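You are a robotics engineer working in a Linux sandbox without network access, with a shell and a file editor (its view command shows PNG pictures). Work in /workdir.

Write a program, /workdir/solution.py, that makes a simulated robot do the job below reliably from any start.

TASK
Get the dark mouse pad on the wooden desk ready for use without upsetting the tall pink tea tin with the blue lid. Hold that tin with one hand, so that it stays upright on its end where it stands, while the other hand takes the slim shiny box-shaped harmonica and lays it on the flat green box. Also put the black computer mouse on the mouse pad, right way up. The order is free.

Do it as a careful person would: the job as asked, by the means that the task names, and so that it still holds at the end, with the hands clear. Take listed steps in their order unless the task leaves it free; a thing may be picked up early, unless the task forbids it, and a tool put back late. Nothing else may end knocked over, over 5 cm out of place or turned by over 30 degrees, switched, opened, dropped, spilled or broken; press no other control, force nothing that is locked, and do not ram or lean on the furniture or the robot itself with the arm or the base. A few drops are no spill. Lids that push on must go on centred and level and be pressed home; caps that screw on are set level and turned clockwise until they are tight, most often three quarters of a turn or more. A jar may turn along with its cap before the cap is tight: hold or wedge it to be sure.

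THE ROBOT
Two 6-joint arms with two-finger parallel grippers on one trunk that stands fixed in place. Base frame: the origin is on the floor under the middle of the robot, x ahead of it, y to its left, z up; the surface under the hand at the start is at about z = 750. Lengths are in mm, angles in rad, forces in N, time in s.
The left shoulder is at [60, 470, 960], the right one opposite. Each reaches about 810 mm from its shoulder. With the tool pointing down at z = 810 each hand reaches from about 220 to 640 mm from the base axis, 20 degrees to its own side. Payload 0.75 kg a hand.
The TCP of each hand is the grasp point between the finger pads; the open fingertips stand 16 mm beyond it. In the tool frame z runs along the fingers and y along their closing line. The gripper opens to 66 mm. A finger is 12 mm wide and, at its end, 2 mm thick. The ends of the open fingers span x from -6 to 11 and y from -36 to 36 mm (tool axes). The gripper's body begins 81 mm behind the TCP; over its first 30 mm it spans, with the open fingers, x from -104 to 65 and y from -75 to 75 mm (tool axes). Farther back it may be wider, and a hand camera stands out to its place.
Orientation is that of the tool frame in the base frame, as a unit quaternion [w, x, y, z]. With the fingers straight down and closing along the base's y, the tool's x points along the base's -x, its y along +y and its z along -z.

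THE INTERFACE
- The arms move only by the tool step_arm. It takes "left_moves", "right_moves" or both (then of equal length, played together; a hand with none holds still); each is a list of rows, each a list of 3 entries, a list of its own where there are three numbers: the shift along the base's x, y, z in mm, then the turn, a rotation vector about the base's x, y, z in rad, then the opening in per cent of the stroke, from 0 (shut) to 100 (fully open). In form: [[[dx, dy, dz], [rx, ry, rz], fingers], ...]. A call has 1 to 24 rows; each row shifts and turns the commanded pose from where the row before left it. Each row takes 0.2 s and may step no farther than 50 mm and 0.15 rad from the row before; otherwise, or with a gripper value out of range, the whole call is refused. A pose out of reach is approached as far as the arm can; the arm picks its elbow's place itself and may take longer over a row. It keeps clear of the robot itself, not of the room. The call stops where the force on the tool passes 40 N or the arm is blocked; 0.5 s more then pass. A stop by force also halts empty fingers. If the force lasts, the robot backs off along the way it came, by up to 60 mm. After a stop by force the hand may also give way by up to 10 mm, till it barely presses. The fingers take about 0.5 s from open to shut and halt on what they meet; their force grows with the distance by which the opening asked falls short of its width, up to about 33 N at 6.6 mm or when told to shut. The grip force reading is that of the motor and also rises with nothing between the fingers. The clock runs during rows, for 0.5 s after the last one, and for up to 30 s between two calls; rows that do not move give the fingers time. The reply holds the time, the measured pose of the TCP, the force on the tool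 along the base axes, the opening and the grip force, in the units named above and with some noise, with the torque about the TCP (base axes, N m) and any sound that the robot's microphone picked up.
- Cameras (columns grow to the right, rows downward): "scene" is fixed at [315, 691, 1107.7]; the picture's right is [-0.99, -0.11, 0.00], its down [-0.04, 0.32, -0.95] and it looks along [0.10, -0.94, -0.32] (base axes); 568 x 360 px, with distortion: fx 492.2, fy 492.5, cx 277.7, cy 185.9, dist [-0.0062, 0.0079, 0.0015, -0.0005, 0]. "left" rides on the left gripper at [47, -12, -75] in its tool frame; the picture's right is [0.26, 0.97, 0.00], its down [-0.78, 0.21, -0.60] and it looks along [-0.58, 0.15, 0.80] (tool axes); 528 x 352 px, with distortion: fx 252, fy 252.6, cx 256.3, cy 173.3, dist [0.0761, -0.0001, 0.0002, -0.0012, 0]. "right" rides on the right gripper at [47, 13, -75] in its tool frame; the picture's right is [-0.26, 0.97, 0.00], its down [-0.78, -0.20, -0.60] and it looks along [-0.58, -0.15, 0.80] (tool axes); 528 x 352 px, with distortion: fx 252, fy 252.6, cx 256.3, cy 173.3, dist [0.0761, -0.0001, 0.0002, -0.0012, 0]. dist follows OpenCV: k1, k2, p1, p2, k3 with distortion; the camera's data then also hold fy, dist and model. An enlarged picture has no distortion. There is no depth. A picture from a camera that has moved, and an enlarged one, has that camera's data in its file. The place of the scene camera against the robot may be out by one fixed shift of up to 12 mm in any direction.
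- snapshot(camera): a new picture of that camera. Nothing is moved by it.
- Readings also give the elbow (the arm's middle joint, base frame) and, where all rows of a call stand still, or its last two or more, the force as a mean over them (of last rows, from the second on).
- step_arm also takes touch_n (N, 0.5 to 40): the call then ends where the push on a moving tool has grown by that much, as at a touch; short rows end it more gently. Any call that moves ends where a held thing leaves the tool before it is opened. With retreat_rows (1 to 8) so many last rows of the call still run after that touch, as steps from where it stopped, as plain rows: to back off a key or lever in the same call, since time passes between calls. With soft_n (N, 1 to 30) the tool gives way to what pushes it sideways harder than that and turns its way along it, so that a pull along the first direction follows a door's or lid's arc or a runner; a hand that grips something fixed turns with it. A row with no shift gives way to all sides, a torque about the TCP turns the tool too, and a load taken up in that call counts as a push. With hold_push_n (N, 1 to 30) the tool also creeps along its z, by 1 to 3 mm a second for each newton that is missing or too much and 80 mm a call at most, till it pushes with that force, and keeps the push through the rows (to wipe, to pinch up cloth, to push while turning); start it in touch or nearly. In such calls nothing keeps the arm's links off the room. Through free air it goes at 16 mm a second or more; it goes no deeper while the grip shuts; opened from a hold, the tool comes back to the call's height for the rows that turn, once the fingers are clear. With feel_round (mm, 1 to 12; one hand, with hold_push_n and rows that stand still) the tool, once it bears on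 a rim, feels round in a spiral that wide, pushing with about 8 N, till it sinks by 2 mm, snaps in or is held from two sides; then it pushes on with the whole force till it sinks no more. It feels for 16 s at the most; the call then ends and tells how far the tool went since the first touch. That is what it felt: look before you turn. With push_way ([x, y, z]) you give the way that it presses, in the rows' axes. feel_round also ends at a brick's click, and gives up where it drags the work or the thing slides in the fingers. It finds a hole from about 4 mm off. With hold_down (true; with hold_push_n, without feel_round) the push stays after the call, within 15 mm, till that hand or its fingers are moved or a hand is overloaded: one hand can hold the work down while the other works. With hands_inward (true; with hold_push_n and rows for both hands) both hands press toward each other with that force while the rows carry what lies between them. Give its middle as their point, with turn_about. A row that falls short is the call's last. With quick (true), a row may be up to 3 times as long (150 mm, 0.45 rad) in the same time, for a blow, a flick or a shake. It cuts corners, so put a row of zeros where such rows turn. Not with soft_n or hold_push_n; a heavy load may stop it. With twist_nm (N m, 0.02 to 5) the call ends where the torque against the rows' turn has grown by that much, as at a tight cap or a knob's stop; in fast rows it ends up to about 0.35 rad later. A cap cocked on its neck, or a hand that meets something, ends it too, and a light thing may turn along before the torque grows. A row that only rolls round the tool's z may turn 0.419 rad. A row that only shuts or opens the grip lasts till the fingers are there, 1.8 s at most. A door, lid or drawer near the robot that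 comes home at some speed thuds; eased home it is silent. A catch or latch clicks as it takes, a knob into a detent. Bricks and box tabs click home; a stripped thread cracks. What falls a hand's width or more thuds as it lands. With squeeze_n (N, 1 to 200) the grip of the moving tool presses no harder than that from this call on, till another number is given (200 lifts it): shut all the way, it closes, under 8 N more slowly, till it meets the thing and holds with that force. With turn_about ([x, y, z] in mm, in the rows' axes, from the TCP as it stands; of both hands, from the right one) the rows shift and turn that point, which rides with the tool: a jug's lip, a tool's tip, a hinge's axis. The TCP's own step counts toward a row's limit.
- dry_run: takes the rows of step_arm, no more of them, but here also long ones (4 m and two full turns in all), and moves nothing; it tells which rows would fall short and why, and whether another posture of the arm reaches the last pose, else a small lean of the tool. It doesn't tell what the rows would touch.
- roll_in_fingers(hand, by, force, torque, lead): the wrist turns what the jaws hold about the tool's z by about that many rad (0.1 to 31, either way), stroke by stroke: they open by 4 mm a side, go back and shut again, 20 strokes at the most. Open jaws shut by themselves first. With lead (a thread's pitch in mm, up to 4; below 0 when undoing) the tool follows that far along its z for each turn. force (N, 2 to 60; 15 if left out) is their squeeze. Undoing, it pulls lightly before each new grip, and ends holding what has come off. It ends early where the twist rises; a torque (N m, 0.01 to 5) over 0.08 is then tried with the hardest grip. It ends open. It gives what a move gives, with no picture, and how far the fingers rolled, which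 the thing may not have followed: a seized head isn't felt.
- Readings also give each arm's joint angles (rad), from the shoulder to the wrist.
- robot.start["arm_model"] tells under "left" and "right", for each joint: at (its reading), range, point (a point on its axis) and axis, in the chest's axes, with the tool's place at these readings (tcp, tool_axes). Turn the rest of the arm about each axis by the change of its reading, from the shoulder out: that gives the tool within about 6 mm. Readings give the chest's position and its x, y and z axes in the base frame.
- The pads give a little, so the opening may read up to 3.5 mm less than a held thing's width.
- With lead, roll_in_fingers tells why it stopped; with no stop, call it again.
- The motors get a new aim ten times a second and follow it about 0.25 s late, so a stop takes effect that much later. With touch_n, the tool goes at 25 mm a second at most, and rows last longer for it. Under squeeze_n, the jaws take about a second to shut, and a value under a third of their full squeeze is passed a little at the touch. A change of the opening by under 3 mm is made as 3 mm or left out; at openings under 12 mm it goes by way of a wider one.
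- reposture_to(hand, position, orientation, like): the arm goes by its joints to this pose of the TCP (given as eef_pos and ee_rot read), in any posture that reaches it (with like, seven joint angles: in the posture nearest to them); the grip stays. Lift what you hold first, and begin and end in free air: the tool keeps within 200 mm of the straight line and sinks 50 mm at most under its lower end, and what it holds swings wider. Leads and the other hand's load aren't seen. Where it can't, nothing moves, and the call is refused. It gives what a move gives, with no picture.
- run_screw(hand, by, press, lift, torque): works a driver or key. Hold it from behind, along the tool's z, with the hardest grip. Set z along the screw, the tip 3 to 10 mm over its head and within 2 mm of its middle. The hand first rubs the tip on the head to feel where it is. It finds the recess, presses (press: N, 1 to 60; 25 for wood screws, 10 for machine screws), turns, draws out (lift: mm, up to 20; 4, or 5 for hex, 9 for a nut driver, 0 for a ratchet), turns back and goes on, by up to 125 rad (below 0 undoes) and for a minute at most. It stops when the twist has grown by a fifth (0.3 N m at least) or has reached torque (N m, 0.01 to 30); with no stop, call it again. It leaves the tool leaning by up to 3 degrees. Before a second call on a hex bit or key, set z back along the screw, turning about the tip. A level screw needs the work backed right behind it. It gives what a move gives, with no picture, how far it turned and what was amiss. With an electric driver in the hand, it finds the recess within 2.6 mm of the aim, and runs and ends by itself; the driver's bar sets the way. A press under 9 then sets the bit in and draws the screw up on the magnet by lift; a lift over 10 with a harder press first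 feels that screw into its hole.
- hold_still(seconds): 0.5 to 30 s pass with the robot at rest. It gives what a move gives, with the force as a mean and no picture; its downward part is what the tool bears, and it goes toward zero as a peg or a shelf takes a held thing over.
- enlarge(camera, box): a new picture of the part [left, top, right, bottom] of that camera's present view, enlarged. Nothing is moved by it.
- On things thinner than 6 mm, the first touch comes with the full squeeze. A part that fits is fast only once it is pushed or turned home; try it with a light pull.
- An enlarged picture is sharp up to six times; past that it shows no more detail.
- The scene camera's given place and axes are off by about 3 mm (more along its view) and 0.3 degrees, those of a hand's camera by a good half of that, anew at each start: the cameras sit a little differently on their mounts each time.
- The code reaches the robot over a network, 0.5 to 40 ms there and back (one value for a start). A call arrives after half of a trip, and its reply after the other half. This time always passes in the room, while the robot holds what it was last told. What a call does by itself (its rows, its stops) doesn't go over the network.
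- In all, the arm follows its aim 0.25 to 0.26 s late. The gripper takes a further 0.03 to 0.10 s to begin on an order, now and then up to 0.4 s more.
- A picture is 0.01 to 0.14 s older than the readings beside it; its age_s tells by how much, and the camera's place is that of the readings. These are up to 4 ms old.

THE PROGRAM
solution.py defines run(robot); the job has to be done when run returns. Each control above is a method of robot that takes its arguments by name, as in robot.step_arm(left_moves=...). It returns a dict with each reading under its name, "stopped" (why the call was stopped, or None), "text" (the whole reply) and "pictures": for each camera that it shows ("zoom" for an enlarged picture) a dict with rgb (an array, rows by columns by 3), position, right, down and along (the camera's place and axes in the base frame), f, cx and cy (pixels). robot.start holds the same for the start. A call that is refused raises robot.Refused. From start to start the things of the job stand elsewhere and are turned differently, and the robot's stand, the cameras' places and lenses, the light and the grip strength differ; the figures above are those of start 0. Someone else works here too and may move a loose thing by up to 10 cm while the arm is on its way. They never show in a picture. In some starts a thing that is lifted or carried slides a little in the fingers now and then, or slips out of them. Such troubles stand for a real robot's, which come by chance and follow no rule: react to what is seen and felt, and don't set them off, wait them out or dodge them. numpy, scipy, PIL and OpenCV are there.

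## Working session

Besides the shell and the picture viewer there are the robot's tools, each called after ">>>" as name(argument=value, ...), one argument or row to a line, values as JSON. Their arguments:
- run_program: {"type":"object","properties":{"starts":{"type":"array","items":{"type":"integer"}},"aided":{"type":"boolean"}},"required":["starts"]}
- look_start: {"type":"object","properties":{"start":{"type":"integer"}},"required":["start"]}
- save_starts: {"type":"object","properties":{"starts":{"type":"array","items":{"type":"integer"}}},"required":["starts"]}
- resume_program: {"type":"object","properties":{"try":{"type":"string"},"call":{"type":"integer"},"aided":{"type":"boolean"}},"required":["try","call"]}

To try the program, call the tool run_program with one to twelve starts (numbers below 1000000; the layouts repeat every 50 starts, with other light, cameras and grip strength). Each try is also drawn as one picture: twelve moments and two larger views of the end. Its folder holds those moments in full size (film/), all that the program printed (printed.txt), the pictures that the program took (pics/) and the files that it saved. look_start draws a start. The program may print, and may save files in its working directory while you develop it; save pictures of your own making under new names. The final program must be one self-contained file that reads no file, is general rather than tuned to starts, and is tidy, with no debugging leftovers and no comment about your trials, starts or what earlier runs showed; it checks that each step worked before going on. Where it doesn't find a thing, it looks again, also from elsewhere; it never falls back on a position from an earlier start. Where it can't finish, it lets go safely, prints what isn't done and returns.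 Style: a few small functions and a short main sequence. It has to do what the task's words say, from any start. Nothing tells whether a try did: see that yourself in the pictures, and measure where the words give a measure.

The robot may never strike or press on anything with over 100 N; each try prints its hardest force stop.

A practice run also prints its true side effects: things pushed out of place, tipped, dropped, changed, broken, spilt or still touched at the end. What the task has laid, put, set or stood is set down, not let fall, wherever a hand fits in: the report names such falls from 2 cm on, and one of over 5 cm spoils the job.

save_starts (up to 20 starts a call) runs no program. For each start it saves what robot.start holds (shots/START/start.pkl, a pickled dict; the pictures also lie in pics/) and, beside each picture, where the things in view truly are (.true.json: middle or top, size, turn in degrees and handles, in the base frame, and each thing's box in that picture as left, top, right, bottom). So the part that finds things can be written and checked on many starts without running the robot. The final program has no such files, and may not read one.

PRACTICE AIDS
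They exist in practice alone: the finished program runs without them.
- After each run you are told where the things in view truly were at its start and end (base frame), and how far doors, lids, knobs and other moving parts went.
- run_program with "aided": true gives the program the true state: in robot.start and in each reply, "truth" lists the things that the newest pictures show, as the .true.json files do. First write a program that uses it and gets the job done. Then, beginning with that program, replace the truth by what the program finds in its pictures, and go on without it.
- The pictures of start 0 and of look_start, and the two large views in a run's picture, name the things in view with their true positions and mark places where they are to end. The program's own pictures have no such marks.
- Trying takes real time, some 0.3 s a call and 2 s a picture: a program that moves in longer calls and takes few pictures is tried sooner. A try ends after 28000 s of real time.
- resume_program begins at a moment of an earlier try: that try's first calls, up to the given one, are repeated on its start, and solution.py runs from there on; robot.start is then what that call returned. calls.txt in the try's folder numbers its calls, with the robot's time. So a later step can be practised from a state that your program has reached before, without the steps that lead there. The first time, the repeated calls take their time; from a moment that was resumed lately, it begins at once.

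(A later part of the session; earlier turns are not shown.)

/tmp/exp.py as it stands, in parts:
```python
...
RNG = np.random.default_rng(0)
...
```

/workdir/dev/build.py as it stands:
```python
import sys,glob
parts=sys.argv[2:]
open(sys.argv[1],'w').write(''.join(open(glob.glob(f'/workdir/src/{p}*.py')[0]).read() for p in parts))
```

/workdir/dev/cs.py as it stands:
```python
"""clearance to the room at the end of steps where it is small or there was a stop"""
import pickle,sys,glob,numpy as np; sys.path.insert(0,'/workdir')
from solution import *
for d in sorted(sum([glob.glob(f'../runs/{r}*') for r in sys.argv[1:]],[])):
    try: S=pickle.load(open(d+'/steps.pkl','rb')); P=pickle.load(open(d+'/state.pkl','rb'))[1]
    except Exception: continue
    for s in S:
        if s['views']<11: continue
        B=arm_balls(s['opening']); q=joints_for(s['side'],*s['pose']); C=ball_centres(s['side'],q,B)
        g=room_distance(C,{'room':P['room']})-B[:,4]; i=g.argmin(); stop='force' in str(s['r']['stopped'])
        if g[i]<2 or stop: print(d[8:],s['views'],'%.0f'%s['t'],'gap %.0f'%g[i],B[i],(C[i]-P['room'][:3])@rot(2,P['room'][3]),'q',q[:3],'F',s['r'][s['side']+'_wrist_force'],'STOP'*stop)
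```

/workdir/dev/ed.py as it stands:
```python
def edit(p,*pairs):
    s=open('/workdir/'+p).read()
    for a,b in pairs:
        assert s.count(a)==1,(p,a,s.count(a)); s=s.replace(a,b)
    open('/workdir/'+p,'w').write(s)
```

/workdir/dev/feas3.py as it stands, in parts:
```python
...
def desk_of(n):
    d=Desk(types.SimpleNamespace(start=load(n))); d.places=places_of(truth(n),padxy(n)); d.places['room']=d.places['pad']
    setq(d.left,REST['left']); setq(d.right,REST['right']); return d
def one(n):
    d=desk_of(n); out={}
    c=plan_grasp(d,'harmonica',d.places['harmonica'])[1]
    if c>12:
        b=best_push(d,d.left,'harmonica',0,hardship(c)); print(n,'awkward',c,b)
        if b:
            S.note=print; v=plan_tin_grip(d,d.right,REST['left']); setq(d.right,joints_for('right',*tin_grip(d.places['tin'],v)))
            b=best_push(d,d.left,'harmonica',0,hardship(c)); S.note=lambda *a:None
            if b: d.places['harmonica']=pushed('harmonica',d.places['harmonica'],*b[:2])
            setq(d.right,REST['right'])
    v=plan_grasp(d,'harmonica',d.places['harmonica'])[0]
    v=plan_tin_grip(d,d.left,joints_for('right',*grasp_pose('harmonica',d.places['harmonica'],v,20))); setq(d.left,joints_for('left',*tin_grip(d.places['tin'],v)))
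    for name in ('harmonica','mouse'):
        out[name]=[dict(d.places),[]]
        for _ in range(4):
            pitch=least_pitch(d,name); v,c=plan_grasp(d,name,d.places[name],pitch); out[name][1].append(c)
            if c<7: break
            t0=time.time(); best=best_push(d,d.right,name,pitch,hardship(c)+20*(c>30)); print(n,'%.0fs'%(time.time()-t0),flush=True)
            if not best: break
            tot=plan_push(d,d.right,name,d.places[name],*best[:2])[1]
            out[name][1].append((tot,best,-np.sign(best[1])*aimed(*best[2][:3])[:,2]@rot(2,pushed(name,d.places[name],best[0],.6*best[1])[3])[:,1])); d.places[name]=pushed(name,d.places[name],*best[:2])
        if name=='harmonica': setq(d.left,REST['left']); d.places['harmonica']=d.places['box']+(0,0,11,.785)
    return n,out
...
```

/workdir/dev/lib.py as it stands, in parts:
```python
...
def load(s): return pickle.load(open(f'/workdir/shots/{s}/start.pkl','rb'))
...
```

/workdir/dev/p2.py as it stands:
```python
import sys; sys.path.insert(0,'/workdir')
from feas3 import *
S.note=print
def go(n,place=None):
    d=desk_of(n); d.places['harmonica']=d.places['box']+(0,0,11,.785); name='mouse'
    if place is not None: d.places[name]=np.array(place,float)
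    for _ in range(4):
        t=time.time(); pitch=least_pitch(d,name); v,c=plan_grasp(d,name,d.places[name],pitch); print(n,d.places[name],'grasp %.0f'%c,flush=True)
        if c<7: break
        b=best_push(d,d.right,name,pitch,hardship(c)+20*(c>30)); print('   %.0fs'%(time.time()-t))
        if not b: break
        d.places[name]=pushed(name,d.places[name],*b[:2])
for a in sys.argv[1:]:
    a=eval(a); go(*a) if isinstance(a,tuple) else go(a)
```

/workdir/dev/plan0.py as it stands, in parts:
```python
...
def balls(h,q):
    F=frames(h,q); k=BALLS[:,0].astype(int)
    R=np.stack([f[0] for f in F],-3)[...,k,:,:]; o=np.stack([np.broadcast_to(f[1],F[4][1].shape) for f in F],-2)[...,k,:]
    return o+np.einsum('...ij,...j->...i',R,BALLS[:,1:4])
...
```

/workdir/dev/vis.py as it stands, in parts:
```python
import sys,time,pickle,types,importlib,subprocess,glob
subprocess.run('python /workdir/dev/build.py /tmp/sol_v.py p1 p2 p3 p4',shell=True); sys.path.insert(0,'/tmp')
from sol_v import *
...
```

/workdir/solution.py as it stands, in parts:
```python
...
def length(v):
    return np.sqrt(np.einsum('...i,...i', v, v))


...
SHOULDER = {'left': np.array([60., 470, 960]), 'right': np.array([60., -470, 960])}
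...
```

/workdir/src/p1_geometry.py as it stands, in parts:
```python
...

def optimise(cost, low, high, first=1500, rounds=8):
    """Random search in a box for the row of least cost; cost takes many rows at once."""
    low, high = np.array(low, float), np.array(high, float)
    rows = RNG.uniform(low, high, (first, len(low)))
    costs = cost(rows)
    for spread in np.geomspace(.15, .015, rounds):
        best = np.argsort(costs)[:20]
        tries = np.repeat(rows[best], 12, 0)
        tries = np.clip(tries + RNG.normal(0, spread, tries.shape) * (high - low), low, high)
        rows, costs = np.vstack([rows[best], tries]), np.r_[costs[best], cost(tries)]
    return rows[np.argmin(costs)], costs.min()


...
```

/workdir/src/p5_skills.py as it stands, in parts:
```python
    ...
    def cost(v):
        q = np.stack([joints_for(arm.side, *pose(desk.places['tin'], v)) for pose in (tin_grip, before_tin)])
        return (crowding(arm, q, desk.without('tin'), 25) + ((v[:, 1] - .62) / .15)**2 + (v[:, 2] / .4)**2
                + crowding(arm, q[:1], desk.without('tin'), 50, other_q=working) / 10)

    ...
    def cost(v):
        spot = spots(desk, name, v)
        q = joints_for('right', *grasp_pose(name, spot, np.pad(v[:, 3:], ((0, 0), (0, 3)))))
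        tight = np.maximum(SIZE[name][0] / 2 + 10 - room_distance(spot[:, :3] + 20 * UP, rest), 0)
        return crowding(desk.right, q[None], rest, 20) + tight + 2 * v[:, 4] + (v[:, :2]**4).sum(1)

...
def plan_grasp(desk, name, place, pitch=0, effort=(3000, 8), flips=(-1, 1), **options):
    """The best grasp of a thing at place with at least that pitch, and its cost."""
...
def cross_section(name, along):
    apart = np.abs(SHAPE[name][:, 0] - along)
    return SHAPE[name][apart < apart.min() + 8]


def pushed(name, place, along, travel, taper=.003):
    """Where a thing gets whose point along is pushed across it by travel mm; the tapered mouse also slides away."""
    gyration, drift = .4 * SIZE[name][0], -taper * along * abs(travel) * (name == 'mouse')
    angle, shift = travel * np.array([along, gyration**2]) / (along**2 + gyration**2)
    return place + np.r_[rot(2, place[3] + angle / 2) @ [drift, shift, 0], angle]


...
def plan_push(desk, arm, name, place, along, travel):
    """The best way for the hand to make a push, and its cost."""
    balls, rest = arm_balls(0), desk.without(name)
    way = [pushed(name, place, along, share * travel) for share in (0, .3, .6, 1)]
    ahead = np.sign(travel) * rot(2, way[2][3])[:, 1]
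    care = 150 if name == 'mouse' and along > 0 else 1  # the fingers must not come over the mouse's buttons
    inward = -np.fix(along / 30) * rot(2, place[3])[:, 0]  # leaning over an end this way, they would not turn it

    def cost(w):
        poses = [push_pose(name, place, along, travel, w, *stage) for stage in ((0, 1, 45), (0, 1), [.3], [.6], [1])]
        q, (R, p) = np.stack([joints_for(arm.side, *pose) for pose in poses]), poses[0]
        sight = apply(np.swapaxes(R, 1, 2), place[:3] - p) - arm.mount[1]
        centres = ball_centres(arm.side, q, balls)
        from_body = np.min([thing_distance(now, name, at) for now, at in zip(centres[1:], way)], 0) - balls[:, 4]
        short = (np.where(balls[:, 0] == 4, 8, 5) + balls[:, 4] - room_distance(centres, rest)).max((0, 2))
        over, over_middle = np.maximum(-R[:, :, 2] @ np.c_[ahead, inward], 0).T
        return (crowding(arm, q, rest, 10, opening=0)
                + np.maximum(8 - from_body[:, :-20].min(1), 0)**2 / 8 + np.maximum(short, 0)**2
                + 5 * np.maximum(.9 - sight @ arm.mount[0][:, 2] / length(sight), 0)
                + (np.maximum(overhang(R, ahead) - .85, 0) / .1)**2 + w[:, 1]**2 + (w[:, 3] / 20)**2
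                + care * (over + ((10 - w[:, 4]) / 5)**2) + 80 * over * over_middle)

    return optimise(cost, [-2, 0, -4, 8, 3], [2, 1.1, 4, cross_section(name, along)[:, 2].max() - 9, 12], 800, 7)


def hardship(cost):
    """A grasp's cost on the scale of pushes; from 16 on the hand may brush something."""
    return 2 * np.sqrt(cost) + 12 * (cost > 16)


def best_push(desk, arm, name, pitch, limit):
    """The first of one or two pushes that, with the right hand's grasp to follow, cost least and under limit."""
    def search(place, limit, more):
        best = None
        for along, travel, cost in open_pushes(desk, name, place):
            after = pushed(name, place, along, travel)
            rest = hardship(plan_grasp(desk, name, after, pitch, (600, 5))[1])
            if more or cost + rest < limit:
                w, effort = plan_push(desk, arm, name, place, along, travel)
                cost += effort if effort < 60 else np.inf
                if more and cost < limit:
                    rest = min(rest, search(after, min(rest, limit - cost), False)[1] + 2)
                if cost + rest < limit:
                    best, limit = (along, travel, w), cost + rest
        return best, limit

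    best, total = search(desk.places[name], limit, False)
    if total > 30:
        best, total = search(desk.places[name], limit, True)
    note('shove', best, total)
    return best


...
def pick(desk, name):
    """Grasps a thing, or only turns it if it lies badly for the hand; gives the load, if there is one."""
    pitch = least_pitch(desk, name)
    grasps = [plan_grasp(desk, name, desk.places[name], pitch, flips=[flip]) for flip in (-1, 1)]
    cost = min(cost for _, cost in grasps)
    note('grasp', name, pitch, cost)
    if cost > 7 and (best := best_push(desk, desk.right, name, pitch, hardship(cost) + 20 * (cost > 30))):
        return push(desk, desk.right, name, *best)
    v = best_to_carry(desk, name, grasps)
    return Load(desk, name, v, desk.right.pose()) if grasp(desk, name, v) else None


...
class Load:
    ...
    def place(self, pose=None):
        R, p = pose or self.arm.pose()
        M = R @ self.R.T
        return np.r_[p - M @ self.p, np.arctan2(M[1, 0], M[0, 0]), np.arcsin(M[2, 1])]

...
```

```bash
cd /workdir/dev; export OMP_NUM_THREADS=1 OPENBLAS_NUM_THREADS=1; cat ed.py; cat > /tmp/e1.py <<'EOF'
import sys; sys.path.insert(0,'/workdir/dev')
from ed import edit
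edit('src/p5_skills.py',
 ("np.where(balls[:, 0] == 4, 8, 5)", "np.where(balls[:, 0] == 4, 8, 2)"),
 ("cost += effort if effort < 60 else np.inf", "cost += effort if effort < 70 else np.inf"),
 ("hardship(cost) + 20 * (cost > 30)", "hardship(cost) + 30 * (cost > 30)"))
EOF
cd /workdir; python /tmp/e1.py; python dev/build.py solution.py p1 p2 p3 p4 p5 x0; cd dev; (timeout 1500 python p2.py 46 48 > /tmp/p2.out 2>&1 &) ; python cs.py 046 2>&1 | tail -30
```

```text
def edit(p,*pairs):
    s=open('/workdir/'+p).read()
    for a,b in pairs:
        assert s.count(a)==1,(p,a,s.count(a)); s=s.replace(a,b)
    open('/workdir/'+p,'w').write(s)
```

```bash
sleep 570; cat /tmp/p2.out
```

```text
46 [ 608.   -111.    750.      1.62] grasp 969
shove (42, -22, array([-0.02,  0.65, -0.57, 10.73,  9.9 ])) 80.36223203506957
   284s
46 [ 619.98 -114.55  750.      1.39] grasp 986
shove None 94.80456554947881
   146s
48 [ 596.   -124.    750.      1.75] grasp 844
```

```bash
cd /workdir/runs; for r in 043_start46 042_start46 042_start96 043_start48 047_start271948 043_start34; do echo "== $r"; grep -E "grasp mouse|shove|STOP" $r/notes.txt | cut -c1-170; done; cat /tmp/p2.out
```

```text
== 043_start46
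[16] grasp mouse 0.74 [ 0.18 -0.44 -0.15 -0.02 35.  ] 904.63
[16] shove (-14, 90, array([-0.29,  0.92, -0.24, 29.  ,  4.62])) 53.72
[19] grasp mouse 0.74 [ 0.44 -0.38 -0.15 -0.01 35.  ] 231.30
[19] shove (42, -54, array([-0.05,  0.5 , -1.16,  9.37, 10.02])) 10.02
[21] grasp mouse 0.72 [ 0.91 -0.7  -0.15 -0.02 35.  ] 135.20
[21] shove (-42, 38, array([-0.68,  0.62,  2.11, 20.67,  7.33])) 6.48
[26] grasp mouse 0.75 [-0.13 -0.87 -0.09 -0.02 35.  ] 10.89
[26] shove (-42, 22, array([-0.32,  0.46,  2.26,  8.48,  9.84])) 4.52
[28] grasp mouse 0.75 [ -0.62  -0.73  -0.03   0.02 -12.5 ] 3.02
== 042_start46
[16] grasp mouse 0.71 [ 0.94 -0.44 -0.15 -0.02 35.  ] 867.83
[16] shove (-14, 38, array([-0.29,  0.9 , -0.17, 28.13,  3.23])) 47.10
[19] grasp mouse 0.72 [ 1.   -0.3  -0.15 -0.01 35.  ] 544.78
[19] shove (-42, 110, array([-0.59,  0.85, -0.68, 21.  ,  4.37])) 20.44
[24] grasp mouse 0.76 [-0.91 -0.49 -0.15 -0.02 35.  ] 71.43
[24] shove (42, -70, array([ 0.07,  0.55,  3.44,  9.18, 10.  ])) 5.35
[28] grasp mouse 0.75 [-0.23 -0.8  -0.15 -0.02 35.  ] 15.26
[28] shove (-42, 38, array([-0.81,  0.48,  2.  , 11.97, 10.51])) 4.39
[30] grasp mouse 0.73 [ -0.65  -0.73   0.     0.   -12.5 ] 2.40
== 042_start96
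[16] grasp mouse 0.74 [ 0.82 -0.44 -0.15 -0.02 35.  ] 880.77
[16] shove (-14, 38, array([-0.28,  0.92, -0.25, 28.8 ,  3.37])) 48.18
[19] grasp mouse 0.74 [ 0.86 -0.33 -0.15 -0.02 35.  ] 539.37
[19] shove (-42, 90, array([-0.58,  0.84, -0.64, 19.62,  3.  ])) 21.48
[24] grasp mouse 0.75 [ 0.59 -0.5  -0.15 -0.02 35.  ] 115.55
[24] shove (-42, 90, array([-0.23,  0.6 , -4.  , 18.79,  9.02])) 6.42
[26] grasp mouse 0.73 [  0.44  -0.73   0.     0.   -12.5 ] 2.42
[27] STOP right 482.60 stopped in row 1 (right hand): the held thing left the tool; the commanded pose is now the measured  [ 0.5 -0.2  0. ] [ 0.96  0.86  1.27 -0.91  0.7
[33] grasp mouse 0.87 [ -0.77  -0.86  -0.03  -0.02 -12.5 ] 3.34
== 043_start48
[16] grasp mouse 0.74 [ 0.34 -0.29 -0.15 -0.01 35.  ] 837.01
[16] shove (-14, 54, array([-0.4 ,  0.88, -0.14, 28.47,  3.08])) 70.12
[19] grasp mouse 0.74 [ -0.32   0.21  -0.15   0.01 -12.5 ] 358.00
[19] shove (-42, -70, array([-0.68,  0.7 ,  1.52, 21.  ,  6.32])) 16.30
[21] grasp mouse 0.74 [ 1.    0.21 -0.15  0.02 35.  ] 1102.80
[21] shove (-42, -38, array([-0.36,  0.81,  1.01, 20.66,  7.58])) 14.66
[23] grasp mouse 0.74 [ 0.46  0.72 -0.15  0.02 35.  ] 230.48
[23] shove (-42, -38, array([-0.08,  1.  ,  2.24, 20.93,  3.  ])) 17.26
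[28] grasp mouse 0.74 [-0.05  0.75 -0.07  0.02 35.  ] 9.98
[28] shove None 6.32
== 047_start271948
[16] grasp mouse 0.76 [ 0.08 -0.29 -0.15 -0.02 35.  ] 815.28
[16] shove (-14, 38, array([-0.39,  0.95, -0.2 , 28.79,  3.33])) 71.57
[19] grasp mouse 0.74 [ 0.69 -0.2  -0.15 -0.01 35.  ] 588.16
[19] shove (-14, 22, array([-0.5 ,  0.79, -0.25, 29.  ,  7.03])) 59.15
[22] grasp mouse 0.73 [ -0.53   0.15  -0.15   0.02 -12.5 ] 426.55
[22] shove (-42, -70, array([-0.64,  0.73,  1.63, 20.86,  7.1 ])) 52.44
[24] grasp mouse 0.66 [  0.78   0.24  -0.15   0.02 -12.5 ] 3311.75
[24] shove (-42, -38, array([-0.37,  0.84,  0.79, 12.77,  9.24])) 24.65
[26] grasp mouse 0.66 [ 0.04  0.5  -0.15  0.02 35.  ] 4690.85
[26] shove (-42, -22, array([-0.21,  0.95,  2.16, 20.79, 11.  ])) 26.68
[28] grasp mouse 0.64 [-0.12  0.61 -0.15  0.02 35.  ] 5734.32
[28] shove (-42, -38, array([ 0.03,  1.05,  2.25, 21.  ,  5.76])) 54.58
[30] STOP right 626.30 stopped in row 6 (right hand): the force on the tool passed its limit at 40 N (the readings are from [ 1.8  3.8 -0.9] [ 0.74  1.05  1.19 -1.58  0.5
[31] grasp mouse 0.73 [-0.6   0.68 -0.15  0.02 35.  ] 5073.36
[31] shove (-42, -22, array([-0.  ,  1.1 ,  2.14, 20.76,  8.19])) 64.37
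[33] STOP right 699.50 stopped in row 10 (right hand): the force on the tool passed its limit at 40 N (the readings are fro [ 1.6  1.7 -0.6] [ 0.74  1.09  1.1  -1.6   0.6
[34] grasp mouse 0.74 [-0.69  0.69 -0.15  0.02 35.  ] 5370.16
[34] shove (-42, -22, array([ 0.01,  1.1 ,  2.1 , 20.9 ,  4.31])) 70.69
[36] STOP right 779.60 stopped in row 12 (right hand): the force on the tool passed its limit at 40 N (the readings are fro [-0.8  0.5  0.5] [ 0.74  1.06  1.15 -1.57  0.6
[37] grasp mouse 0.69 [-0.24  0.69 -0.15  0.02 35.  ] 5132.17
[37] shove (42, 54, array([ 0.27,  0.89,  0.67, 16.74,  9.4 ])) 65.81
[41] grasp mouse 0.68 [-0.25  0.7  -0.12  0.02 35.  ] 11.55
[41] shove None 6.80
== 043_start34
[16] grasp mouse 0.56 [ -0.43   0.28   0.02  -0.02 -12.5 ] 1172.92
[16] shove (-42, -70, array([-0.21,  0.94, -0.2 , 20.65,  3.01])) 34.59
[18] grasp mouse 0.55 [ 0.41 -0.71  0.02  0.02 35.  ] 82.72
[18] shove (-42, -22, array([-0.38,  0.56,  3.35, 14.16,  8.41])) 4.20
[20] grasp mouse 0.53 [ -0.49  -0.64  -0.    -0.   -12.5 ] 2.07
46 [ 608.   -111.    750.      1.62] grasp 969
shove (42, -22, array([-0.02,  0.65, -0.57, 10.73,  9.9 ])) 80.36223203506957
   284s
46 [ 619.98 -114.55  750.      1.39] grasp 986
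shove None 94.80456554947881
   146s
48 [ 596.   -124.    750.      1.75] grasp 844
```

```bash
cat /tmp/p2.out; pkill -f p2.py; cd /workdir/dev; export OMP_NUM_THREADS=1 OPENBLAS_NUM_THREADS=1; cat feas3.py | head -40; cat > po.py <<'EOF'
import sys; sys.path.insert(0,'/workdir')
from feas3 import *
def make(rounds,finest,first=None):
    def optimise(cost, low, high, first_=1500, rounds_=8):
        low, high = np.array(low, float), np.array(high, float)
        rows = RNG.uniform(low, high, (first or first_, len(low)))
        costs = cost(rows)
        for spread in np.geomspace(.15, finest, rounds):
            best = np.argsort(costs)[:20]
            tries = np.repeat(rows[best], 12, 0)
            tries = np.clip(tries + RNG.normal(0, spread, tries.shape) * (high - low), low, high)
            rows, costs = np.vstack([rows[best], tries]), np.r_[costs[best], cost(tries)]
        return rows[np.argmin(costs)], costs.min()
    return optimise
for n,opts in ((46,[(-14,90),(-14,38)]),(48,[(-14,54)]),(34,[(-42,-70)])):
    d=desk_of(n); d.places['harmonica']=d.places['box']+(0,0,11,.785); name='mouse'
    for along,travel in opts:
        for cfg in ((7,.015),(7,.006),(10,.005)):
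            S.optimise=make(*cfg)
            r=[plan_push(d,d.right,name,d.places[name],along,travel) for _ in range(5)]
            print(n,along,travel,cfg,np.round([c for w,c in r]),np.round([w[2] for w,c in r],1),flush=True)
EOF
timeout 500 python po.py
```

```text
46 [ 608.   -111.    750.      1.62] grasp 969
shove (42, -22, array([-0.02,  0.65, -0.57, 10.73,  9.9 ])) 80.36223203506957
   284s
46 [ 619.98 -114.55  750.      1.39] grasp 986
shove None 94.80456554947881
   146s
48 [ 596.   -124.    750.      1.75] grasp 844
import sys,numpy as np,types,time,cv2; sys.path.insert(0,'/workdir')
import solution as S
from solution import *
from lib import load,truth,padxy,STARTS
from feas2 import places_of
S.note=lambda *a:None
def setq(arm,q): arm.reading={arm.side+'_joint angles':np.insert(q*JOINT_SIGNS[arm.side],2,0)}
def desk_of(n):
    d=Desk(types.SimpleNamespace(start=load(n))); d.places=places_of(truth(n),padxy(n)); d.places['room']=d.places['pad']
    setq(d.left,REST['left']); setq(d.right,REST['right']); return d
def one(n):
    d=desk_of(n); out={}
    c=plan_grasp(d,'harmonica',d.places['harmonica'])[1]
    if c>12:
        b=best_push(d,d.left,'harmonica',0,hardship(c)); print(n,'awkward',c,b)
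        if b:
            S.note=print; v=plan_tin_grip(d,d.right,REST['left']); setq(d.right,joints_for('right',*tin_grip(d.places['tin'],v)))
            b=best_push(d,d.left,'harmonica',0,hardship(c)); S.note=lambda *a:None
            if b: d.places['harmonica']=pushed('harmonica',d.places['harmonica'],*b[:2])
            setq(d.right,REST['right'])
    v=plan_grasp(d,'harmonica',d.places['harmonica'])[0]
    v=plan_tin_grip(d,d.left,joints_for('right',*grasp_pose('harmonica',d.places['harmonica'],v,20))); setq(d.left,joints_for('left',*tin_grip(d.places['tin'],v)))
    for name in ('harmonica','mouse'):
        out[name]=[dict(d.places),[]]
        for _ in range(4):
            pitch=least_pitch(d,name); v,c=plan_grasp(d,name,d.places[name],pitch); out[name][1].append(c)
            if c<7: break
            t0=time.time(); best=best_push(d,d.right,name,pitch,hardship(c)+20*(c>30)); print(n,'%.0fs'%(time.time()-t0),flush=True)
            if not best: break
            tot=plan_push(d,d.right,name,d.places[name],*best[:2])[1]
            out[name][1].append((tot,best,-np.sign(best[1])*aimed(*best[2][:3])[:,2]@rot(2,pushed(name,d.places[name],best[0],.6*best[1])[3])[:,1])); d.places[name]=pushed(name,d.places[name],*best[:2])
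        if name=='harmonica': setq(d.left,REST['left']); d.places['harmonica']=d.places['box']+(0,0,11,.785)
    return n,out
def top(P,name,w,label):
    im=np.full((300,330,3),255,np.uint8); px=lambda X:np.int32(np.c_[(300-X[:,1])/2,(800-X[:,0])/2])
    for lo,hi in BLOCKS: cv2.polylines(im,[px(placed(np.array([[lo[0],lo[1],0],[lo[0],hi[1],0],[hi[0],hi[1],0],[hi[0],lo[1],0]]),P['room']))],True,(160,160,160))
    for k,at in P.items():
        if k!='room': cv2.polylines(im,[cv2.convexHull(px(placed(SHAPE[k],at)))],True,(0,0,0))
    cv2.circle(im,tuple(px(placed(np.array([[40.,0,0]]),P[name]))[0]),2,(0,0,0),-1)
    at=P[name]
46 -14 90 (7, 0.015) [68. 69. 66. 74. 60.] [-3.9 -0.7  2.4  3.9 -0.1]
46 -14 90 (7, 0.006) [62. 60. 71. 65. 49.] [-0.1  0.9 -0.8  0.9 -0.1]
46 -14 90 (10, 0.005) [57. 59. 68. 48. 48.] [-0.1 -0.1 -3.9 -0.1 -0.1]
46 -14 38 (7, 0.015) [34. 32. 37. 46. 39.] [-0.1 -0.2 -0.2 -0.1 -0.1]
46 -14 38 (7, 0.006) [33. 30. 32. 56. 33.] [-0.2 -0.2 -0.2  1.4 -0.2]
46 -14 38 (10, 0.005) [28. 30. 31. 30. 33.] [-0.1 -0.2 -0.2 -0.2 -0.2]
48 -14 54 (7, 0.015) [46. 48. 37. 45. 42.] [-0.  -4.  -0.3  2.2 -0.1]
48 -14 54 (7, 0.006) [62. 32. 38. 42. 44.] [-0.  -0.1 -0.1 -0.   0.4]
48 -14 54 (10, 0.005) [27. 45. 37. 35. 31.] [-0.1  2.2 -0.1 -0.1 -0.1]
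34 -42 -70 (7, 0.015) [32. 41. 40. 34. 43.] [-0.3 -0.2 -0.2 -0.2 -0.3]
34 -42 -70 (7, 0.006) [36. 45. 52. 71. 31.] [-0.1 -0.5 -0.4 -0.3 -0.2]
34 -42 -70 (10, 0.005) [51. 25. 38. 28. 39.] [-0.3 -0.2 -0.3 -0.2 -0.4]
```

```bash
cd /workdir/dev; export OMP_NUM_THREADS=1 OPENBLAS_NUM_THREADS=1; cat > po2.py <<'EOF'
import sys; sys.path.insert(0,'/workdir')
from feas3 import *
def make(rounds,finest,de):
    def optimise(cost, low, high, first=1500, rounds_=8):
        low, high = np.array(low, float), np.array(high, float)
        rows = RNG.uniform(low, high, (first, len(low)))
        costs = cost(rows)
        for spread in np.geomspace(.15, finest, rounds):
            best = np.argsort(costs)[:20]
            tries = np.repeat(rows[best], 12, 0)
            step = RNG.normal(0, spread, tries.shape) * (high - low)
            if de==1: step *= RNG.random(tries.shape) < .5
            if de==2: step *= RNG.random(tries.shape)**2*1.5
            tries = np.clip(tries + step, low, high)
            rows, costs = np.vstack([rows[best], tries]), np.r_[costs[best], cost(tries)]
        return rows[np.argmin(costs)], costs.min()
    return optimise
for n,opts in ((46,[(-14,90),(-14,38)]),(48,[(-14,54)]),(34,[(-42,-70)])):
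    d=desk_of(n); d.places['harmonica']=d.places['box']+(0,0,11,.785); name='mouse'
    for along,travel in opts:
        for cfg in ((7,.015,1),(7,.015,2),(10,.015,2),(12,.004,0)):
            S.optimise=make(*cfg)
            r=[plan_push(d,d.right,name,d.places[name],along,travel) for _ in range(6)]
            print(n,along,travel,cfg,np.round([c for w,c in r]),np.round([w[2] for w,c in r],1),flush=True)
EOF
timeout 560 python po2.py
```

```text
46 -14 90 (7, 0.015, 1) [ 64.  69.  53.  54.  54. 100.] [-3.9 -2.4 -0.8 -0.8 -0.8 -2.4]
46 -14 90 (7, 0.015, 2) [54. 88. 70. 65. 63. 50.] [-0.8  2.4 -3.9 -0.8 -0.8 -0.1]
46 -14 90 (10, 0.015, 2) [70. 51. 73. 55. 71. 54.] [-2.4 -0.8  0.8 -0.8 -2.4 -0.1]
46 -14 90 (12, 0.004, 0) [62. 49. 60. 62. 67. 66.] [ 3.9 -0.1 -3.9  3.9  3.9 -3.9]
46 -14 38 (7, 0.015, 1) [30. 33. 33. 29. 35. 55.] [-0.2 -0.2 -0.2 -0.1 -0.2  0.3]
46 -14 38 (7, 0.015, 2) [47. 36. 34. 37. 33. 41.] [-0.3 -0.1 -0.2 -0.2 -0.2 -0.4]
46 -14 38 (10, 0.015, 2) [33. 34. 30. 31. 33. 30.] [-0.2 -0.2 -0.2 -0.2 -0.2 -0.2]
46 -14 38 (12, 0.004, 0) [30. 30. 33. 30. 33. 31.] [-0.2 -0.2 -0.2 -0.2 -0.2 -0.2]
48 -14 54 (7, 0.015, 1) [44. 47. 45. 46. 48. 52.] [ 2.2 -4.  -4.   0.5  0.1 -0.1]
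48 -14 54 (7, 0.015, 2) [32. 43. 47. 28. 50. 58.] [-0.2 -4.  -4.  -0.1  2.1 -0.1]
48 -14 54 (10, 0.015, 2) [27. 42. 37. 28. 43. 27.] [-0.1  0.5 -0.1 -0.1  2.2 -0.1]
48 -14 54 (12, 0.004, 0) [43. 38. 28. 43. 33. 41.] [-4.   0.5 -0.1 -0.1 -0.  -0. ]
34 -42 -70 (7, 0.015, 1) [28. 32. 56. 38. 29. 55.] [-0.2 -0.2 -0.5 -0.4 -0.2 -2.1]
34 -42 -70 (7, 0.015, 2) [45. 29. 26. 38. 38. 25.] [-0.2 -0.2 -0.2 -0.2 -0.2 -0.2]
34 -42 -70 (10, 0.015, 2) [57. 37. 28. 29. 26. 38.] [-3.7 -0.3 -0.2 -0.2 -0.2 -0.2]
34 -42 -70 (12, 0.004, 0) [33. 40. 25. 25. 25. 33.] [-0.2 -0.4 -0.2 -0.2 -0.2 -0.2]
```

```bash
cd /workdir; export OMP_NUM_THREADS=1 OPENBLAS_NUM_THREADS=1; cat > /tmp/e1.py <<'EOF'
import sys; sys.path.insert(0,'/workdir/dev')
from ed import edit
edit('src/p1_geometry.py',
 ("def optimise(cost, low, high, first=1500, rounds=8):", "def optimise(cost, low, high, first=1500, rounds=8, finest=.015):"),
 ("np.geomspace(.15, .015, rounds)", "np.geomspace(.15, finest, rounds)"))
edit('src/p5_skills.py',
 ("    return optimise(cost, [-2, 0, -4, 8, 3], [2, 1.1, 4, cross_section(name, along)[:, 2].max() - 9, 12], 800, 7)",
  "    highest = cross_section(name, along)[:, 2].max() - 9\n    return optimise(cost, [-2, 0, -4, 8, 3], [2, 1.1, 4, highest, 12], 800, 10, .005)"))
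edit('dev/p2.py',("+20*","+30*"))
EOF
python /tmp/e1.py; python dev/build.py solution.py p1 p2 p3 p4 p5 x0; cd dev; (timeout 1800 python p2.py 46 48 > /tmp/p2.out 2>&1 &) ; sleep 560; cat /tmp/p2.out
```

```text
46 [ 608.   -111.    750.      1.62] grasp 969
shove (42, -22, array([-0.01,  0.6 ,  3.5 ,  8.27, 10.  ])) 80.3354848152189
   345s
46 [ 619.98 -114.55  750.      1.39] grasp 988
shove (-42, -22, array([-0.56,  0.84,  0.49,  8.43,  8.89])) 103.9402470256246
   158s
46 [ 632.32 -112.57  750.      1.62] grasp 1752
```

```bash
pkill -f p2.py; cd /workdir/dev; export OMP_NUM_THREADS=1 OPENBLAS_NUM_THREADS=1; python - <<'EOF'
from feas3 import *
d=desk_of(46); print(d.places)
for a in ((-14,38),(-14,54),(-14,90)): print(a,pushed('mouse',d.places['mouse'],*a))
import pickle
for r in ('043_start46','042_start46','042_start96'):
    st=pickle.load(open(f'../runs/{r}/state.pkl','rb'))[0]
    print(r,{k:v for k,v in st[16][0].items()})
    print(st[19][0]['mouse'])
EOF
timeout 300 python pc.py "46,(573.4,-106.9,1.40),[(-42,90),(-42,110),(-42,70),(42,-54),(-14,54)]"; timeout 300 python pc.py "46,(528,-90,1.1),[(42,-54),(42,-38),(42,-70),(-42,38)]"
```

```text
{'pad': array([555.  , 141.  , 750.  ,   0.01]), 'tin': array([588., 194., 753.,   3.]), 'harmonica': array([477.  ,  23.  , 753.  ,   1.69]), 'box': array([ 402.  , -116.  ,  750.  ,   -0.54]), 'mouse': array([ 608.  , -111.  ,  750.  ,    1.62]), 'room': array([555.  , 141.  , 750.  ,   0.01])}
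(-14, 38) [ 573.28 -107.35  750.      1.4 ]
(-14, 54) [ 558.95 -103.5   750.      1.31]
(-14, 90) [528.03 -89.95 750.     1.1 ]
043_start46 {'pad': array([558.1 , 136.29, 750.  ,   0.01]), 'room': array([558.1 , 136.29, 750.  ,   0.01]), 'tin': array([596.95, 187.84, 753.  ,   1.32]), 'box': array([ 403.04, -117.76,  750.  ,    1.02]), 'mouse': array([ 608.66, -114.4 ,  750.  ,    7.88]), 'harmonica': array([ 406.42, -117.22,  761.  ,   -1.33])}
[538.53 -97.74 750.     7.51]
042_start46 {'pad': array([558.13, 134.4 , 750.  ,   0.01]), 'room': array([558.13, 134.4 , 750.  ,   0.01]), 'tin': array([600.75, 186.42, 753.  ,  -0.21]), 'box': array([ 401.57, -120.86,  750.  ,    1.03]), 'mouse': array([ 608.69, -116.29,  750.  ,    1.6 ]), 'harmonica': array([ 405.41, -118.44,  761.  ,   -1.24])}
[ 579.52 -114.92  750.      1.48]
042_start96 {'pad': array([557.8 , 135.46, 750.  ,   0.01]), 'room': array([557.8 , 135.46, 750.  ,   0.01]), 'tin': array([596.52, 188.29, 753.  ,   1.33]), 'box': array([ 403.28, -119.16,  750.  ,    1.03]), 'mouse': array([ 608.61, -114.85,  750.  ,    1.61]), 'harmonica': array([ 405.96, -119.98,  761.  ,   -1.33])}
[ 581.1  -111.78  750.      1.42]
pitch 0.7499965541442697
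   -42 90 free [23. 16. 10.  1.] 31 [-0.62  0.75  2.47 21.    3.2 ] room [ 5.  5. 19. 31. 57.] 1.0 things [55. 21. 12. 20. 15.] q3 0.72 oh 1.11 -> [540.53 -67.74   0.44] 8 (2.4 0.5 s)
   -42 110 free [23. 14.  6. -1.] 31 [-0.56  0.8  -3.84 21.    3.76] room [ 5.  7. 19. 37. 75.] 1.0 things [48. 17.  8. 12. 10.] q3 0.81 oh 1.15 -> [538.52 -55.05   0.23] 5 (2.5 0.5 s)
   -42 70 free [23. 17. 12.  5.] 27 [-0.62  0.82 -0.62 20.95  6.34] room [ 8.  9. 17. 24. 41.] 1.0 things [75. 43. 24. 10. 10.] q3 0.74 oh 1.01 -> [544.75 -79.33   0.66] 42 (2.4 0.6 s)
   42 -54 free [23. 27. 27. 15.] 1 [-0.04  0.68 -0.63  9.58 10.02] room [51. 51. 34. 24. 10.] 1.0 things [60. 15. 21. 30. 46.] q3 0.83 oh -0.22 -> [ 597.23 -126.22    0.83] 471 (2.6 0.5 s)
   -14 54 free [23. 19. 14.  5.] 7 [-0.46  0.76 -0.4  28.76  9.16] room [ 9.  9. 22. 32. 39.] 1.0 things [87. 55. 35. 23. 15.] q3 0.71 oh 0.95 -> [527.23 -88.73   1.08] 167 (2.5 0.5 s)
pitch 0.7499965541442697
   42 -54 free [ 6. 16. 22. 26.] 0 [-0.01  0.43 -2.77  8.93  9.99] room [55. 55. 37. 26. 10.] 1.0 things [73. 44. 41. 39. 36.] q3 0.81 oh 0.15 -> [ 545.05 -115.5     0.53] 90 (2.6 0.4 s)
   42 -38 free [ 6. 13. 20. 23.] 0 [ 0.1   0.41 -0.73  8.01 10.02] room [44. 44. 29. 21. 11.] 1.0 things [74. 36. 34. 35. 38.] q3 0.81 oh 0.11 -> [ 541.48 -106.86    0.7 ] 116 (2.3 0.5 s)
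   42 -70 free [ 6. 19. 24. 29.] 0 [-0.17  0.54  3.93  8.02  9.99] room [72. 73. 52. 36. 15.] 1.0 things [74. 39. 35. 35. 37.] q3 0.82 oh 0.09 -> [ 547.22 -124.81    0.36] 63 (2.5 0.5 s)
   -42 38 free [ 6.  4. -2. -8.] 2 [-0.47  0.51  2.47 20.76  7.66] room [ 9.  9. 17. 22. 31.] 4.0 things [78. 42. 30. 21. 13.] q3 1.14 oh 0.88 -> [514.52 -73.14   0.7 ] 15 (2.6 0.6 s)
```

```bash
cd /workdir; export OMP_NUM_THREADS=1 OPENBLAS_NUM_THREADS=1; cat > /tmp/e1.py <<'EOF'
import sys; sys.path.insert(0,'/workdir/dev')
from ed import edit
edit('src/p5_skills.py',
 ('''def best_push(desk, arm, name, pitch, limit):
    """The first of one or two pushes that, with the right hand's grasp to follow, cost least and under limit."""
''','''def far_out(place):
    """The cost of a place near the end of the right arm's reach."""
    return max(length(place[:2] - SHOULDER['right'][:2]) - 600, 0) / 2


def best_push(desk, arm, name, pitch, limit):
    """The first of one or two pushes that, with the right hand's grasp to follow, cost least and under limit."""
'''),
 ('''            rest = hardship(plan_grasp(desk, name, after, pitch, (600, 5))[1])
''','''            cost += more * (far_out(after) - far_out(place))
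            rest = hardship(plan_grasp(desk, name, after, pitch, (600, 5))[1])
'''))
EOF
python /tmp/e1.py; python dev/build.py solution.py p1 p2 p3 p4 p5 x0; cd dev; (timeout 2400 python p2.py 46 48 > /tmp/p2.out 2>&1 &) ; sleep 570; cat /tmp/p2.out
```

```text
46 [ 608.   -111.    750.      1.62] grasp 969
shove (-14, 54, array([-0.24,  1.07, -0.22, 28.89,  3.91])) 62.00369132547727
   320s
46 [ 558.95 -103.5   750.      1.31] grasp 362
```

```bash
sleep 575; cat /tmp/p2.out
```

```text
46 [ 608.   -111.    750.      1.62] grasp 969
shove (-14, 54, array([-0.24,  1.07, -0.22, 28.89,  3.91])) 62.00369132547727
   320s
46 [ 558.95 -103.5   750.      1.31] grasp 362
shove (42, -54, array([-0.04,  0.59, -2.59,  8.13, 10.02])) 18.7750805737806
   453s
46 [ 580.87 -124.96  750.      0.73] grasp 337
shove (-42, 38, array([-0.82,  0.81, -0.89, 18.12,  3.65])) 17.20316893173046
   26s
46 [ 574.34 -104.39  750.      0.33] grasp 18
shove (-42, 38, array([-0.61,  0.61,  2.05, 12.05,  8.33])) 5.14897254195346
   22s
48 [ 596.   -124.    750.      1.75] grasp 847
shove (-14, 22, array([-0.38,  0.87, -0.18, 29.  ,  3.85])) 70.70198918587475
   283s
48 [ 575.83 -125.3   750.      1.62] grasp 683
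```

```bash
sleep 560; cat /tmp/p2.out
```

```text
46 [ 608.   -111.    750.      1.62] grasp 969
shove (-14, 54, array([-0.24,  1.07, -0.22, 28.89,  3.91])) 62.00369132547727
   320s
46 [ 558.95 -103.5   750.      1.31] grasp 362
shove (42, -54, array([-0.04,  0.59, -2.59,  8.13, 10.02])) 18.7750805737806
   453s
46 [ 580.87 -124.96  750.      0.73] grasp 337
shove (-42, 38, array([-0.82,  0.81, -0.89, 18.12,  3.65])) 17.20316893173046
   26s
46 [ 574.34 -104.39  750.      0.33] grasp 18
shove (-42, 38, array([-0.61,  0.61,  2.05, 12.05,  8.33])) 5.14897254195346
   22s
48 [ 596.   -124.    750.      1.75] grasp 847
shove (-14, 22, array([-0.38,  0.87, -0.18, 29.  ,  3.85])) 70.70198918587475
   283s
48 [ 575.83 -125.3   750.      1.62] grasp 683
shove (-14, 38, array([-0.5 ,  0.8 , -0.25, 28.95,  5.9 ])) 43.39121104018618
   298s
48 [ 541.13 -121.4   750.      1.39] grasp 338
shove (-42, -22, array([-0.81,  0.52,  1.07, 16.28,  9.17])) 32.21311054613311
   219s
48 [ 553.46 -119.38  750.      1.63] grasp 361
shove (-42, -90, array([-0.43,  0.75,  2.16, 14.94,  9.23])) 24.380564812888345
   14s
```

```bash
cd /workdir/dev; export OMP_NUM_THREADS=1 OPENBLAS_NUM_THREADS=1; pkill -f p2.py; time timeout 560 python fake.py 4 2>&1 | tail -25 | cut -c1-200
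```

```text
 4  43s rows 902 views 21 [7, 80, 51] | ti 0.0 gr 0.7 ca 0.2 ca 0.3 ca 0.4 gr 1.9 ca 1.0 ca 1.3 ca 1.2 | har 3 mouse [-34. -66.] 
real	0m43.120s
user	0m38.069s
sys	0m5.088s
```

```bash
cd /workdir; mkdir -p old/src_048; cp src/*.py old/src_048/
```

```text
(no output)
```

>>> run_program(
  starts=[104,129,146,148],
  aided=true,
)

```text
start 104: the program ran to its end; ended at 301 s after 110 calls; force stops 0; side effects: none; picture: runs/048_start104/film.png
truly, at the start (base frame, mm): tea tin middle [575.0, 231.0, 809.0], turned -5.0 degrees; harmonica middle [447.0, 53.0, 763.0], turned -7.0 degrees; green string box middle [324.0, -90.0, 755.0], turned -6.0 degrees; wireless mouse middle [499.0, -92.0, 769.0], turned 67.0 degrees; mouse pad top [505.0, 141.0, 753.0], turned -90.0 degrees; foam windscreen middle [294.0, 342.0, 981.0], turned 136.0 degrees; microphone middle [287.0, 337.0, 949.0], turned to -0.0 degrees (shut -25.0, open 25.0); computer glass door middle [492.0, -207.0, 958.0], turned to 0.0 degrees (shut 0.0, open 42.0); microphone plug middle [269.0, 323.0, 866.0], turned -90.0 degrees; boom head middle [339.0, 397.0, 903.0], turned to -0.0 degrees (shut -45.0, open 12.0); microphone cable middle [295.0, 346.0, 868.0]; toy robot middle [363.0, -231.0, 820.0], turned -140.0 degrees; green string box flap middle [324.0, -91.0, 761.0], turned to -0.0 degrees (shut 0.0, open 150.0); main mouse button middle [465.0, -95.0, 774.0], slid to -0.0 (shut 0.0, open 1.0); scroll wheel middle [470.0, -79.0, 772.0], turned to 0.0 degrees (shut 0.0, open 360.0); second mouse button middle [477.0, -65.0, 773.0], slid to -0.0 (shut 0.0, open 1.0)
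truly, at the end (base frame, mm): tea tin middle [583.0, 229.0, 809.0], turned -5.0 degrees; harmonica middle [326.0, -91.0, 772.0], turned -52.0 degrees; green string box middle [324.0, -90.0, 755.0], turned -6.0 degrees; wireless mouse middle [472.0, 75.0, 772.0], turned 129.0 degrees; mouse pad top [508.0, 140.0, 753.0], turned -90.0 degrees; foam windscreen middle [294.0, 342.0, 981.0], turned 136.0 degrees; microphone middle [287.0, 337.0, 949.0], turned to -0.0 degrees (shut -25.0, open 25.0); boom head middle [339.0, 397.0, 903.0], turned to -0.0 degrees (shut -45.0, open 12.0); boom upper arm middle [468.0, 530.0, 965.0], turned to 0.0 degrees (shut -12.0, open 45.0); microphone cable middle [295.0, 346.0, 868.0]; upper case fan middle [405.0, -410.0, 986.0], turned to 0.0 degrees (shut 0.0, open 360.0); microphone plug middle [269.0, 323.0, 866.0], turned -90.0 degrees; boom upper link middle [483.0, 546.0, 945.0], turned to 0.0 degrees (shut -12.0, open 45.0); furry clip microphone middle [517.0, 580.0, 1009.0], turned -90.0 degrees; toy robot middle [363.0, -231.0, 820.0], turned -140.0 degrees; lower case fan middle [405.0, -410.0, 864.0], turned to 0.0 degrees (shut 0.0, open 360.0)
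truly, parts that move: microphone turns from -25 (shut) to 25 (open) degrees: -0 at the start, -0 to -0 on the way, -0 at the end; computer glass door turns from 0 (shut) to 42 (open) degrees: 0 at the start, 0 to 0 on the way, 0 at the end; boom head turns from -45 (shut) to 12 (open) degrees: -0 at the start, -0 to -0 on the way, -0 at the end; green string box flap turns from 0 (shut) to 150 (open) degrees: -0 at the start, -0 to -0 on the way, -0 at the end; main mouse button slides from 0 (shut) to 1 (open) mm: -0 at the start, -0 to -0 on the way, -0 at the end; scroll wheel turns from 0 (shut) to 360 (open) degrees: 0 at the start, 0 to 0 on the way, 0 at the end; second mouse button slides from 0 (shut) to 1 (open) mm: -0 at the start, -0 to -0 on the way, -0 at the end; forward arrow key slides from 0 (shut) to 4 (open) mm: -0 at the start, -0 to -0 on the way, -0 at the end

start 129: the program ran to its end; ended at 572 s after 186 calls; force stops 0; side effects: none; picture: runs/048_start129/film.png
truly, at the start (base frame, mm): tea tin middle [404.0, 51.0, 809.0], turned 99.0 degrees; harmonica middle [547.0, 60.0, 763.0], turned 124.0 degrees; green string box middle [359.0, -161.0, 755.0], turned 114.0 degrees; wireless mouse middle [534.0, -177.0, 769.0], turned -89.0 degrees; mouse pad top [505.0, 91.0, 753.0], turned -90.0 degrees; foam windscreen middle [294.0, 292.0, 981.0], turned 136.0 degrees; microphone middle [287.0, 287.0, 949.0], turned to -0.0 degrees (shut -25.0, open 25.0); microphone mute button middle [257.0, 275.0, 925.0], slid to -0.0 (shut 0.0, open 2.0); computer glass door middle [492.0, -257.0, 958.0], turned to 0.0 degrees (shut 0.0, open 42.0); lid middle [404.0, 51.0, 860.0], turned 99.0 degrees; toy robot middle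 [363.0, -281.0, 820.0], turned -140.0 degrees; microphone plug middle [269.0, 273.0, 866.0], turned -90.0 degrees; green string box flap middle [360.0, -161.0, 761.0], turned to -0.0 degrees (shut 0.0, open 150.0); boom head middle [339.0, 347.0, 903.0], turned to -0.0 degrees (shut -45.0, open 12.0); upper case fan middle [405.0, -460.0, 986.0], turned to 0.0 degrees (shut 0.0, open 360.0); lower case fan middle [405.0, -460.0, 864.0], turned to 0.0 degrees (shut 0.0, open 360.0)
truly, at the end (base frame, mm): tea tin middle [413.0, 40.0, 809.0], turned 99.0 degrees; harmonica middle [372.0, -162.0, 772.0], turned 153.0 degrees; green string box middle [360.0, -161.0, 755.0], turned 114.0 degrees; wireless mouse middle [569.0, -29.0, 772.0], turned -85.0 degrees; mouse pad top [508.0, 88.0, 753.0], turned -89.0 degrees; foam windscreen middle [294.0, 292.0, 981.0], turned 136.0 degrees; boom head middle [339.0, 347.0, 903.0], turned to -0.0 degrees (shut -45.0, open 12.0); microphone middle [287.0, 287.0, 949.0], turned to -0.0 degrees (shut -25.0, open 25.0); boom upper arm middle [468.0, 480.0, 965.0], turned to 0.0 degrees (shut -12.0, open 45.0); computer power button middle [367.0, -490.0, 1134.0], slid to -0.0 (shut 0.0, open 2.0); boom upper link middle [483.0, 496.0, 945.0], turned to 0.0 degrees (shut -12.0, open 45.0); upper case fan middle [405.0, -460.0, 986.0], turned to 0.0 degrees (shut 0.0, open 360.0); microphone cable middle [295.0, 296.0, 868.0]; microphone plug middle [269.0, 273.0, 866.0], turned -90.0 degrees; toy robot middle [363.0, -281.0, 820.0], turned -140.0 degrees; computer glass door middle [492.0, -257.0, 958.0], turned to 0.0 degrees (shut 0.0, open 42.0)
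truly, parts that move: microphone turns from -25 (shut) to 25 (open) degrees: -0 at the start, -0 to -0 on the way, -0 at the end; microphone mute button slides from 0 (shut) to 2 (open) mm: -0 at the start, -0 to -0 on the way, -0 at the end; computer glass door turns from 0 (shut) to 42 (open) degrees: 0 at the start, 0 to 0 on the way, 0 at the end; green string box flap turns from 0 (shut) to 150 (open) degrees: -0 at the start, -0 to -0 on the way, -0 at the end; boom head turns from -45 (shut) to 12 (open) degrees: -0 at the start, -0 to -0 on the way, -0 at the end; upper case fan turns from 0 (shut) to 360 (open) degrees: 0 at the start, 0 to 0 on the way, 0 at the end; lower case fan turns from 0 (shut) to 360 (open) degrees: 0 at the start, 0 to 0 on the way, 0 at the end; forward arrow key slides from 0 (shut) to 4 (open) mm: -0 at the start, -0 to -0 on the way, -0 at the end

start 146: the simulator could not run this start; take another

start 148: the program ran to its end; ended at 731 s after 224 calls; force stops 0; side effects: none; picture: runs/048_start148/film.png
truly, at the start (base frame, mm): tea tin middle [485.0, 201.0, 809.0], turned -36.0 degrees; harmonica middle [507.0, 25.0, 763.0], turned -103.0 degrees; green string box middle [444.0, -114.0, 755.0], turned -23.0 degrees; wireless mouse middle [596.0, -124.0, 769.0], turned 10.0 degrees; mouse pad top [555.0, 141.0, 753.0], turned -90.0 degrees; lid middle [485.0, 201.0, 860.0], turned -36.0 degrees; microphone middle [337.0, 337.0, 949.0], turned to -0.0 degrees (shut -25.0, open 25.0); foam windscreen middle [344.0, 342.0, 981.0], turned 136.0 degrees; microphone plug middle [319.0, 323.0, 866.0], turned -90.0 degrees; microphone cable middle [345.0, 346.0, 868.0]; boom head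 middle [389.0, 397.0, 903.0], turned to -0.0 degrees (shut -45.0, open 12.0); toy robot middle [413.0, -231.0, 820.0], turned -140.0 degrees; computer glass door middle [542.0, -207.0, 958.0], turned to 0.0 degrees (shut 0.0, open 42.0); forward arrow key middle [534.0, 317.0, 778.0], slid to -0.0 (shut 0.0, open 4.0); end key middle [553.0, 317.0, 780.0], slid to -0.0 (shut 0.0, open 4.0); down arrow key middle [534.0, 336.0, 778.0], slid to -0.0 (shut 0.0, open 4.0)
truly, at the end (base frame, mm): tea tin middle [485.0, 200.0, 809.0], turned -34.0 degrees; harmonica middle [445.0, -116.0, 772.0], turned 115.0 degrees; green string box middle [444.0, -114.0, 755.0], turned -23.0 degrees; wireless mouse middle [536.0, 105.0, 772.0], turned 127.0 degrees; mouse pad top [558.0, 145.0, 753.0], turned -88.0 degrees; foam windscreen middle [344.0, 342.0, 981.0], turned 136.0 degrees; microphone middle [337.0, 337.0, 949.0], turned to -0.0 degrees (shut -25.0, open 25.0); boom head middle [389.0, 397.0, 903.0], turned to -0.0 degrees (shut -45.0, open 12.0); microphone cable middle [345.0, 346.0, 868.0]; microphone plug middle [319.0, 323.0, 866.0], turned -90.0 degrees; boom upper arm middle [518.0, 530.0, 965.0], turned to 0.0 degrees (shut -12.0, open 45.0); upper case fan middle [455.0, -410.0, 986.0], turned to 0.0 degrees (shut 0.0, open 360.0); boom upper link middle [533.0, 546.0, 945.0], turned to 0.0 degrees (shut -12.0, open 45.0); toy robot middle [413.0, -231.0, 820.0], turned -140.0 degrees; lower case fan middle [455.0, -410.0, 864.0], turned to 0.0 degrees (shut 0.0, open 360.0); computer glass door middle [542.0, -207.0, 958.0], turned to 0.0 degrees (shut 0.0, open 42.0)
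truly, parts that move: microphone turns from -25 (shut) to 25 (open) degrees: -0 at the start, -0 to -0 on the way, -0 at the end; boom head turns from -45 (shut) to 12 (open) degrees: -0 at the start, -0 to -0 on the way, -0 at the end; computer glass door turns from 0 (shut) to 42 (open) degrees: 0 at the start, 0 to 0 on the way, 0 at the end; forward arrow key slides from 0 (shut) to 4 (open) mm: -0 at the start, -0 to -0 on the way, -0 at the end; end key slides from 0 (shut) to 4 (open) mm: -0 at the start, -0 to -0 on the way, -0 at the end; down arrow key slides from 0 (shut) to 4 (open) mm: -0 at the start, -0 to -0 on the way, -0 at the end; page down key slides from 0 (shut) to 4 (open) mm: -0 at the start, -0 to -0 on the way, -0 at the end; boom upper arm turns from -12 (shut) to 45 (open) degrees: 0 at the start, 0 to 0 on the way, 0 at the end
```

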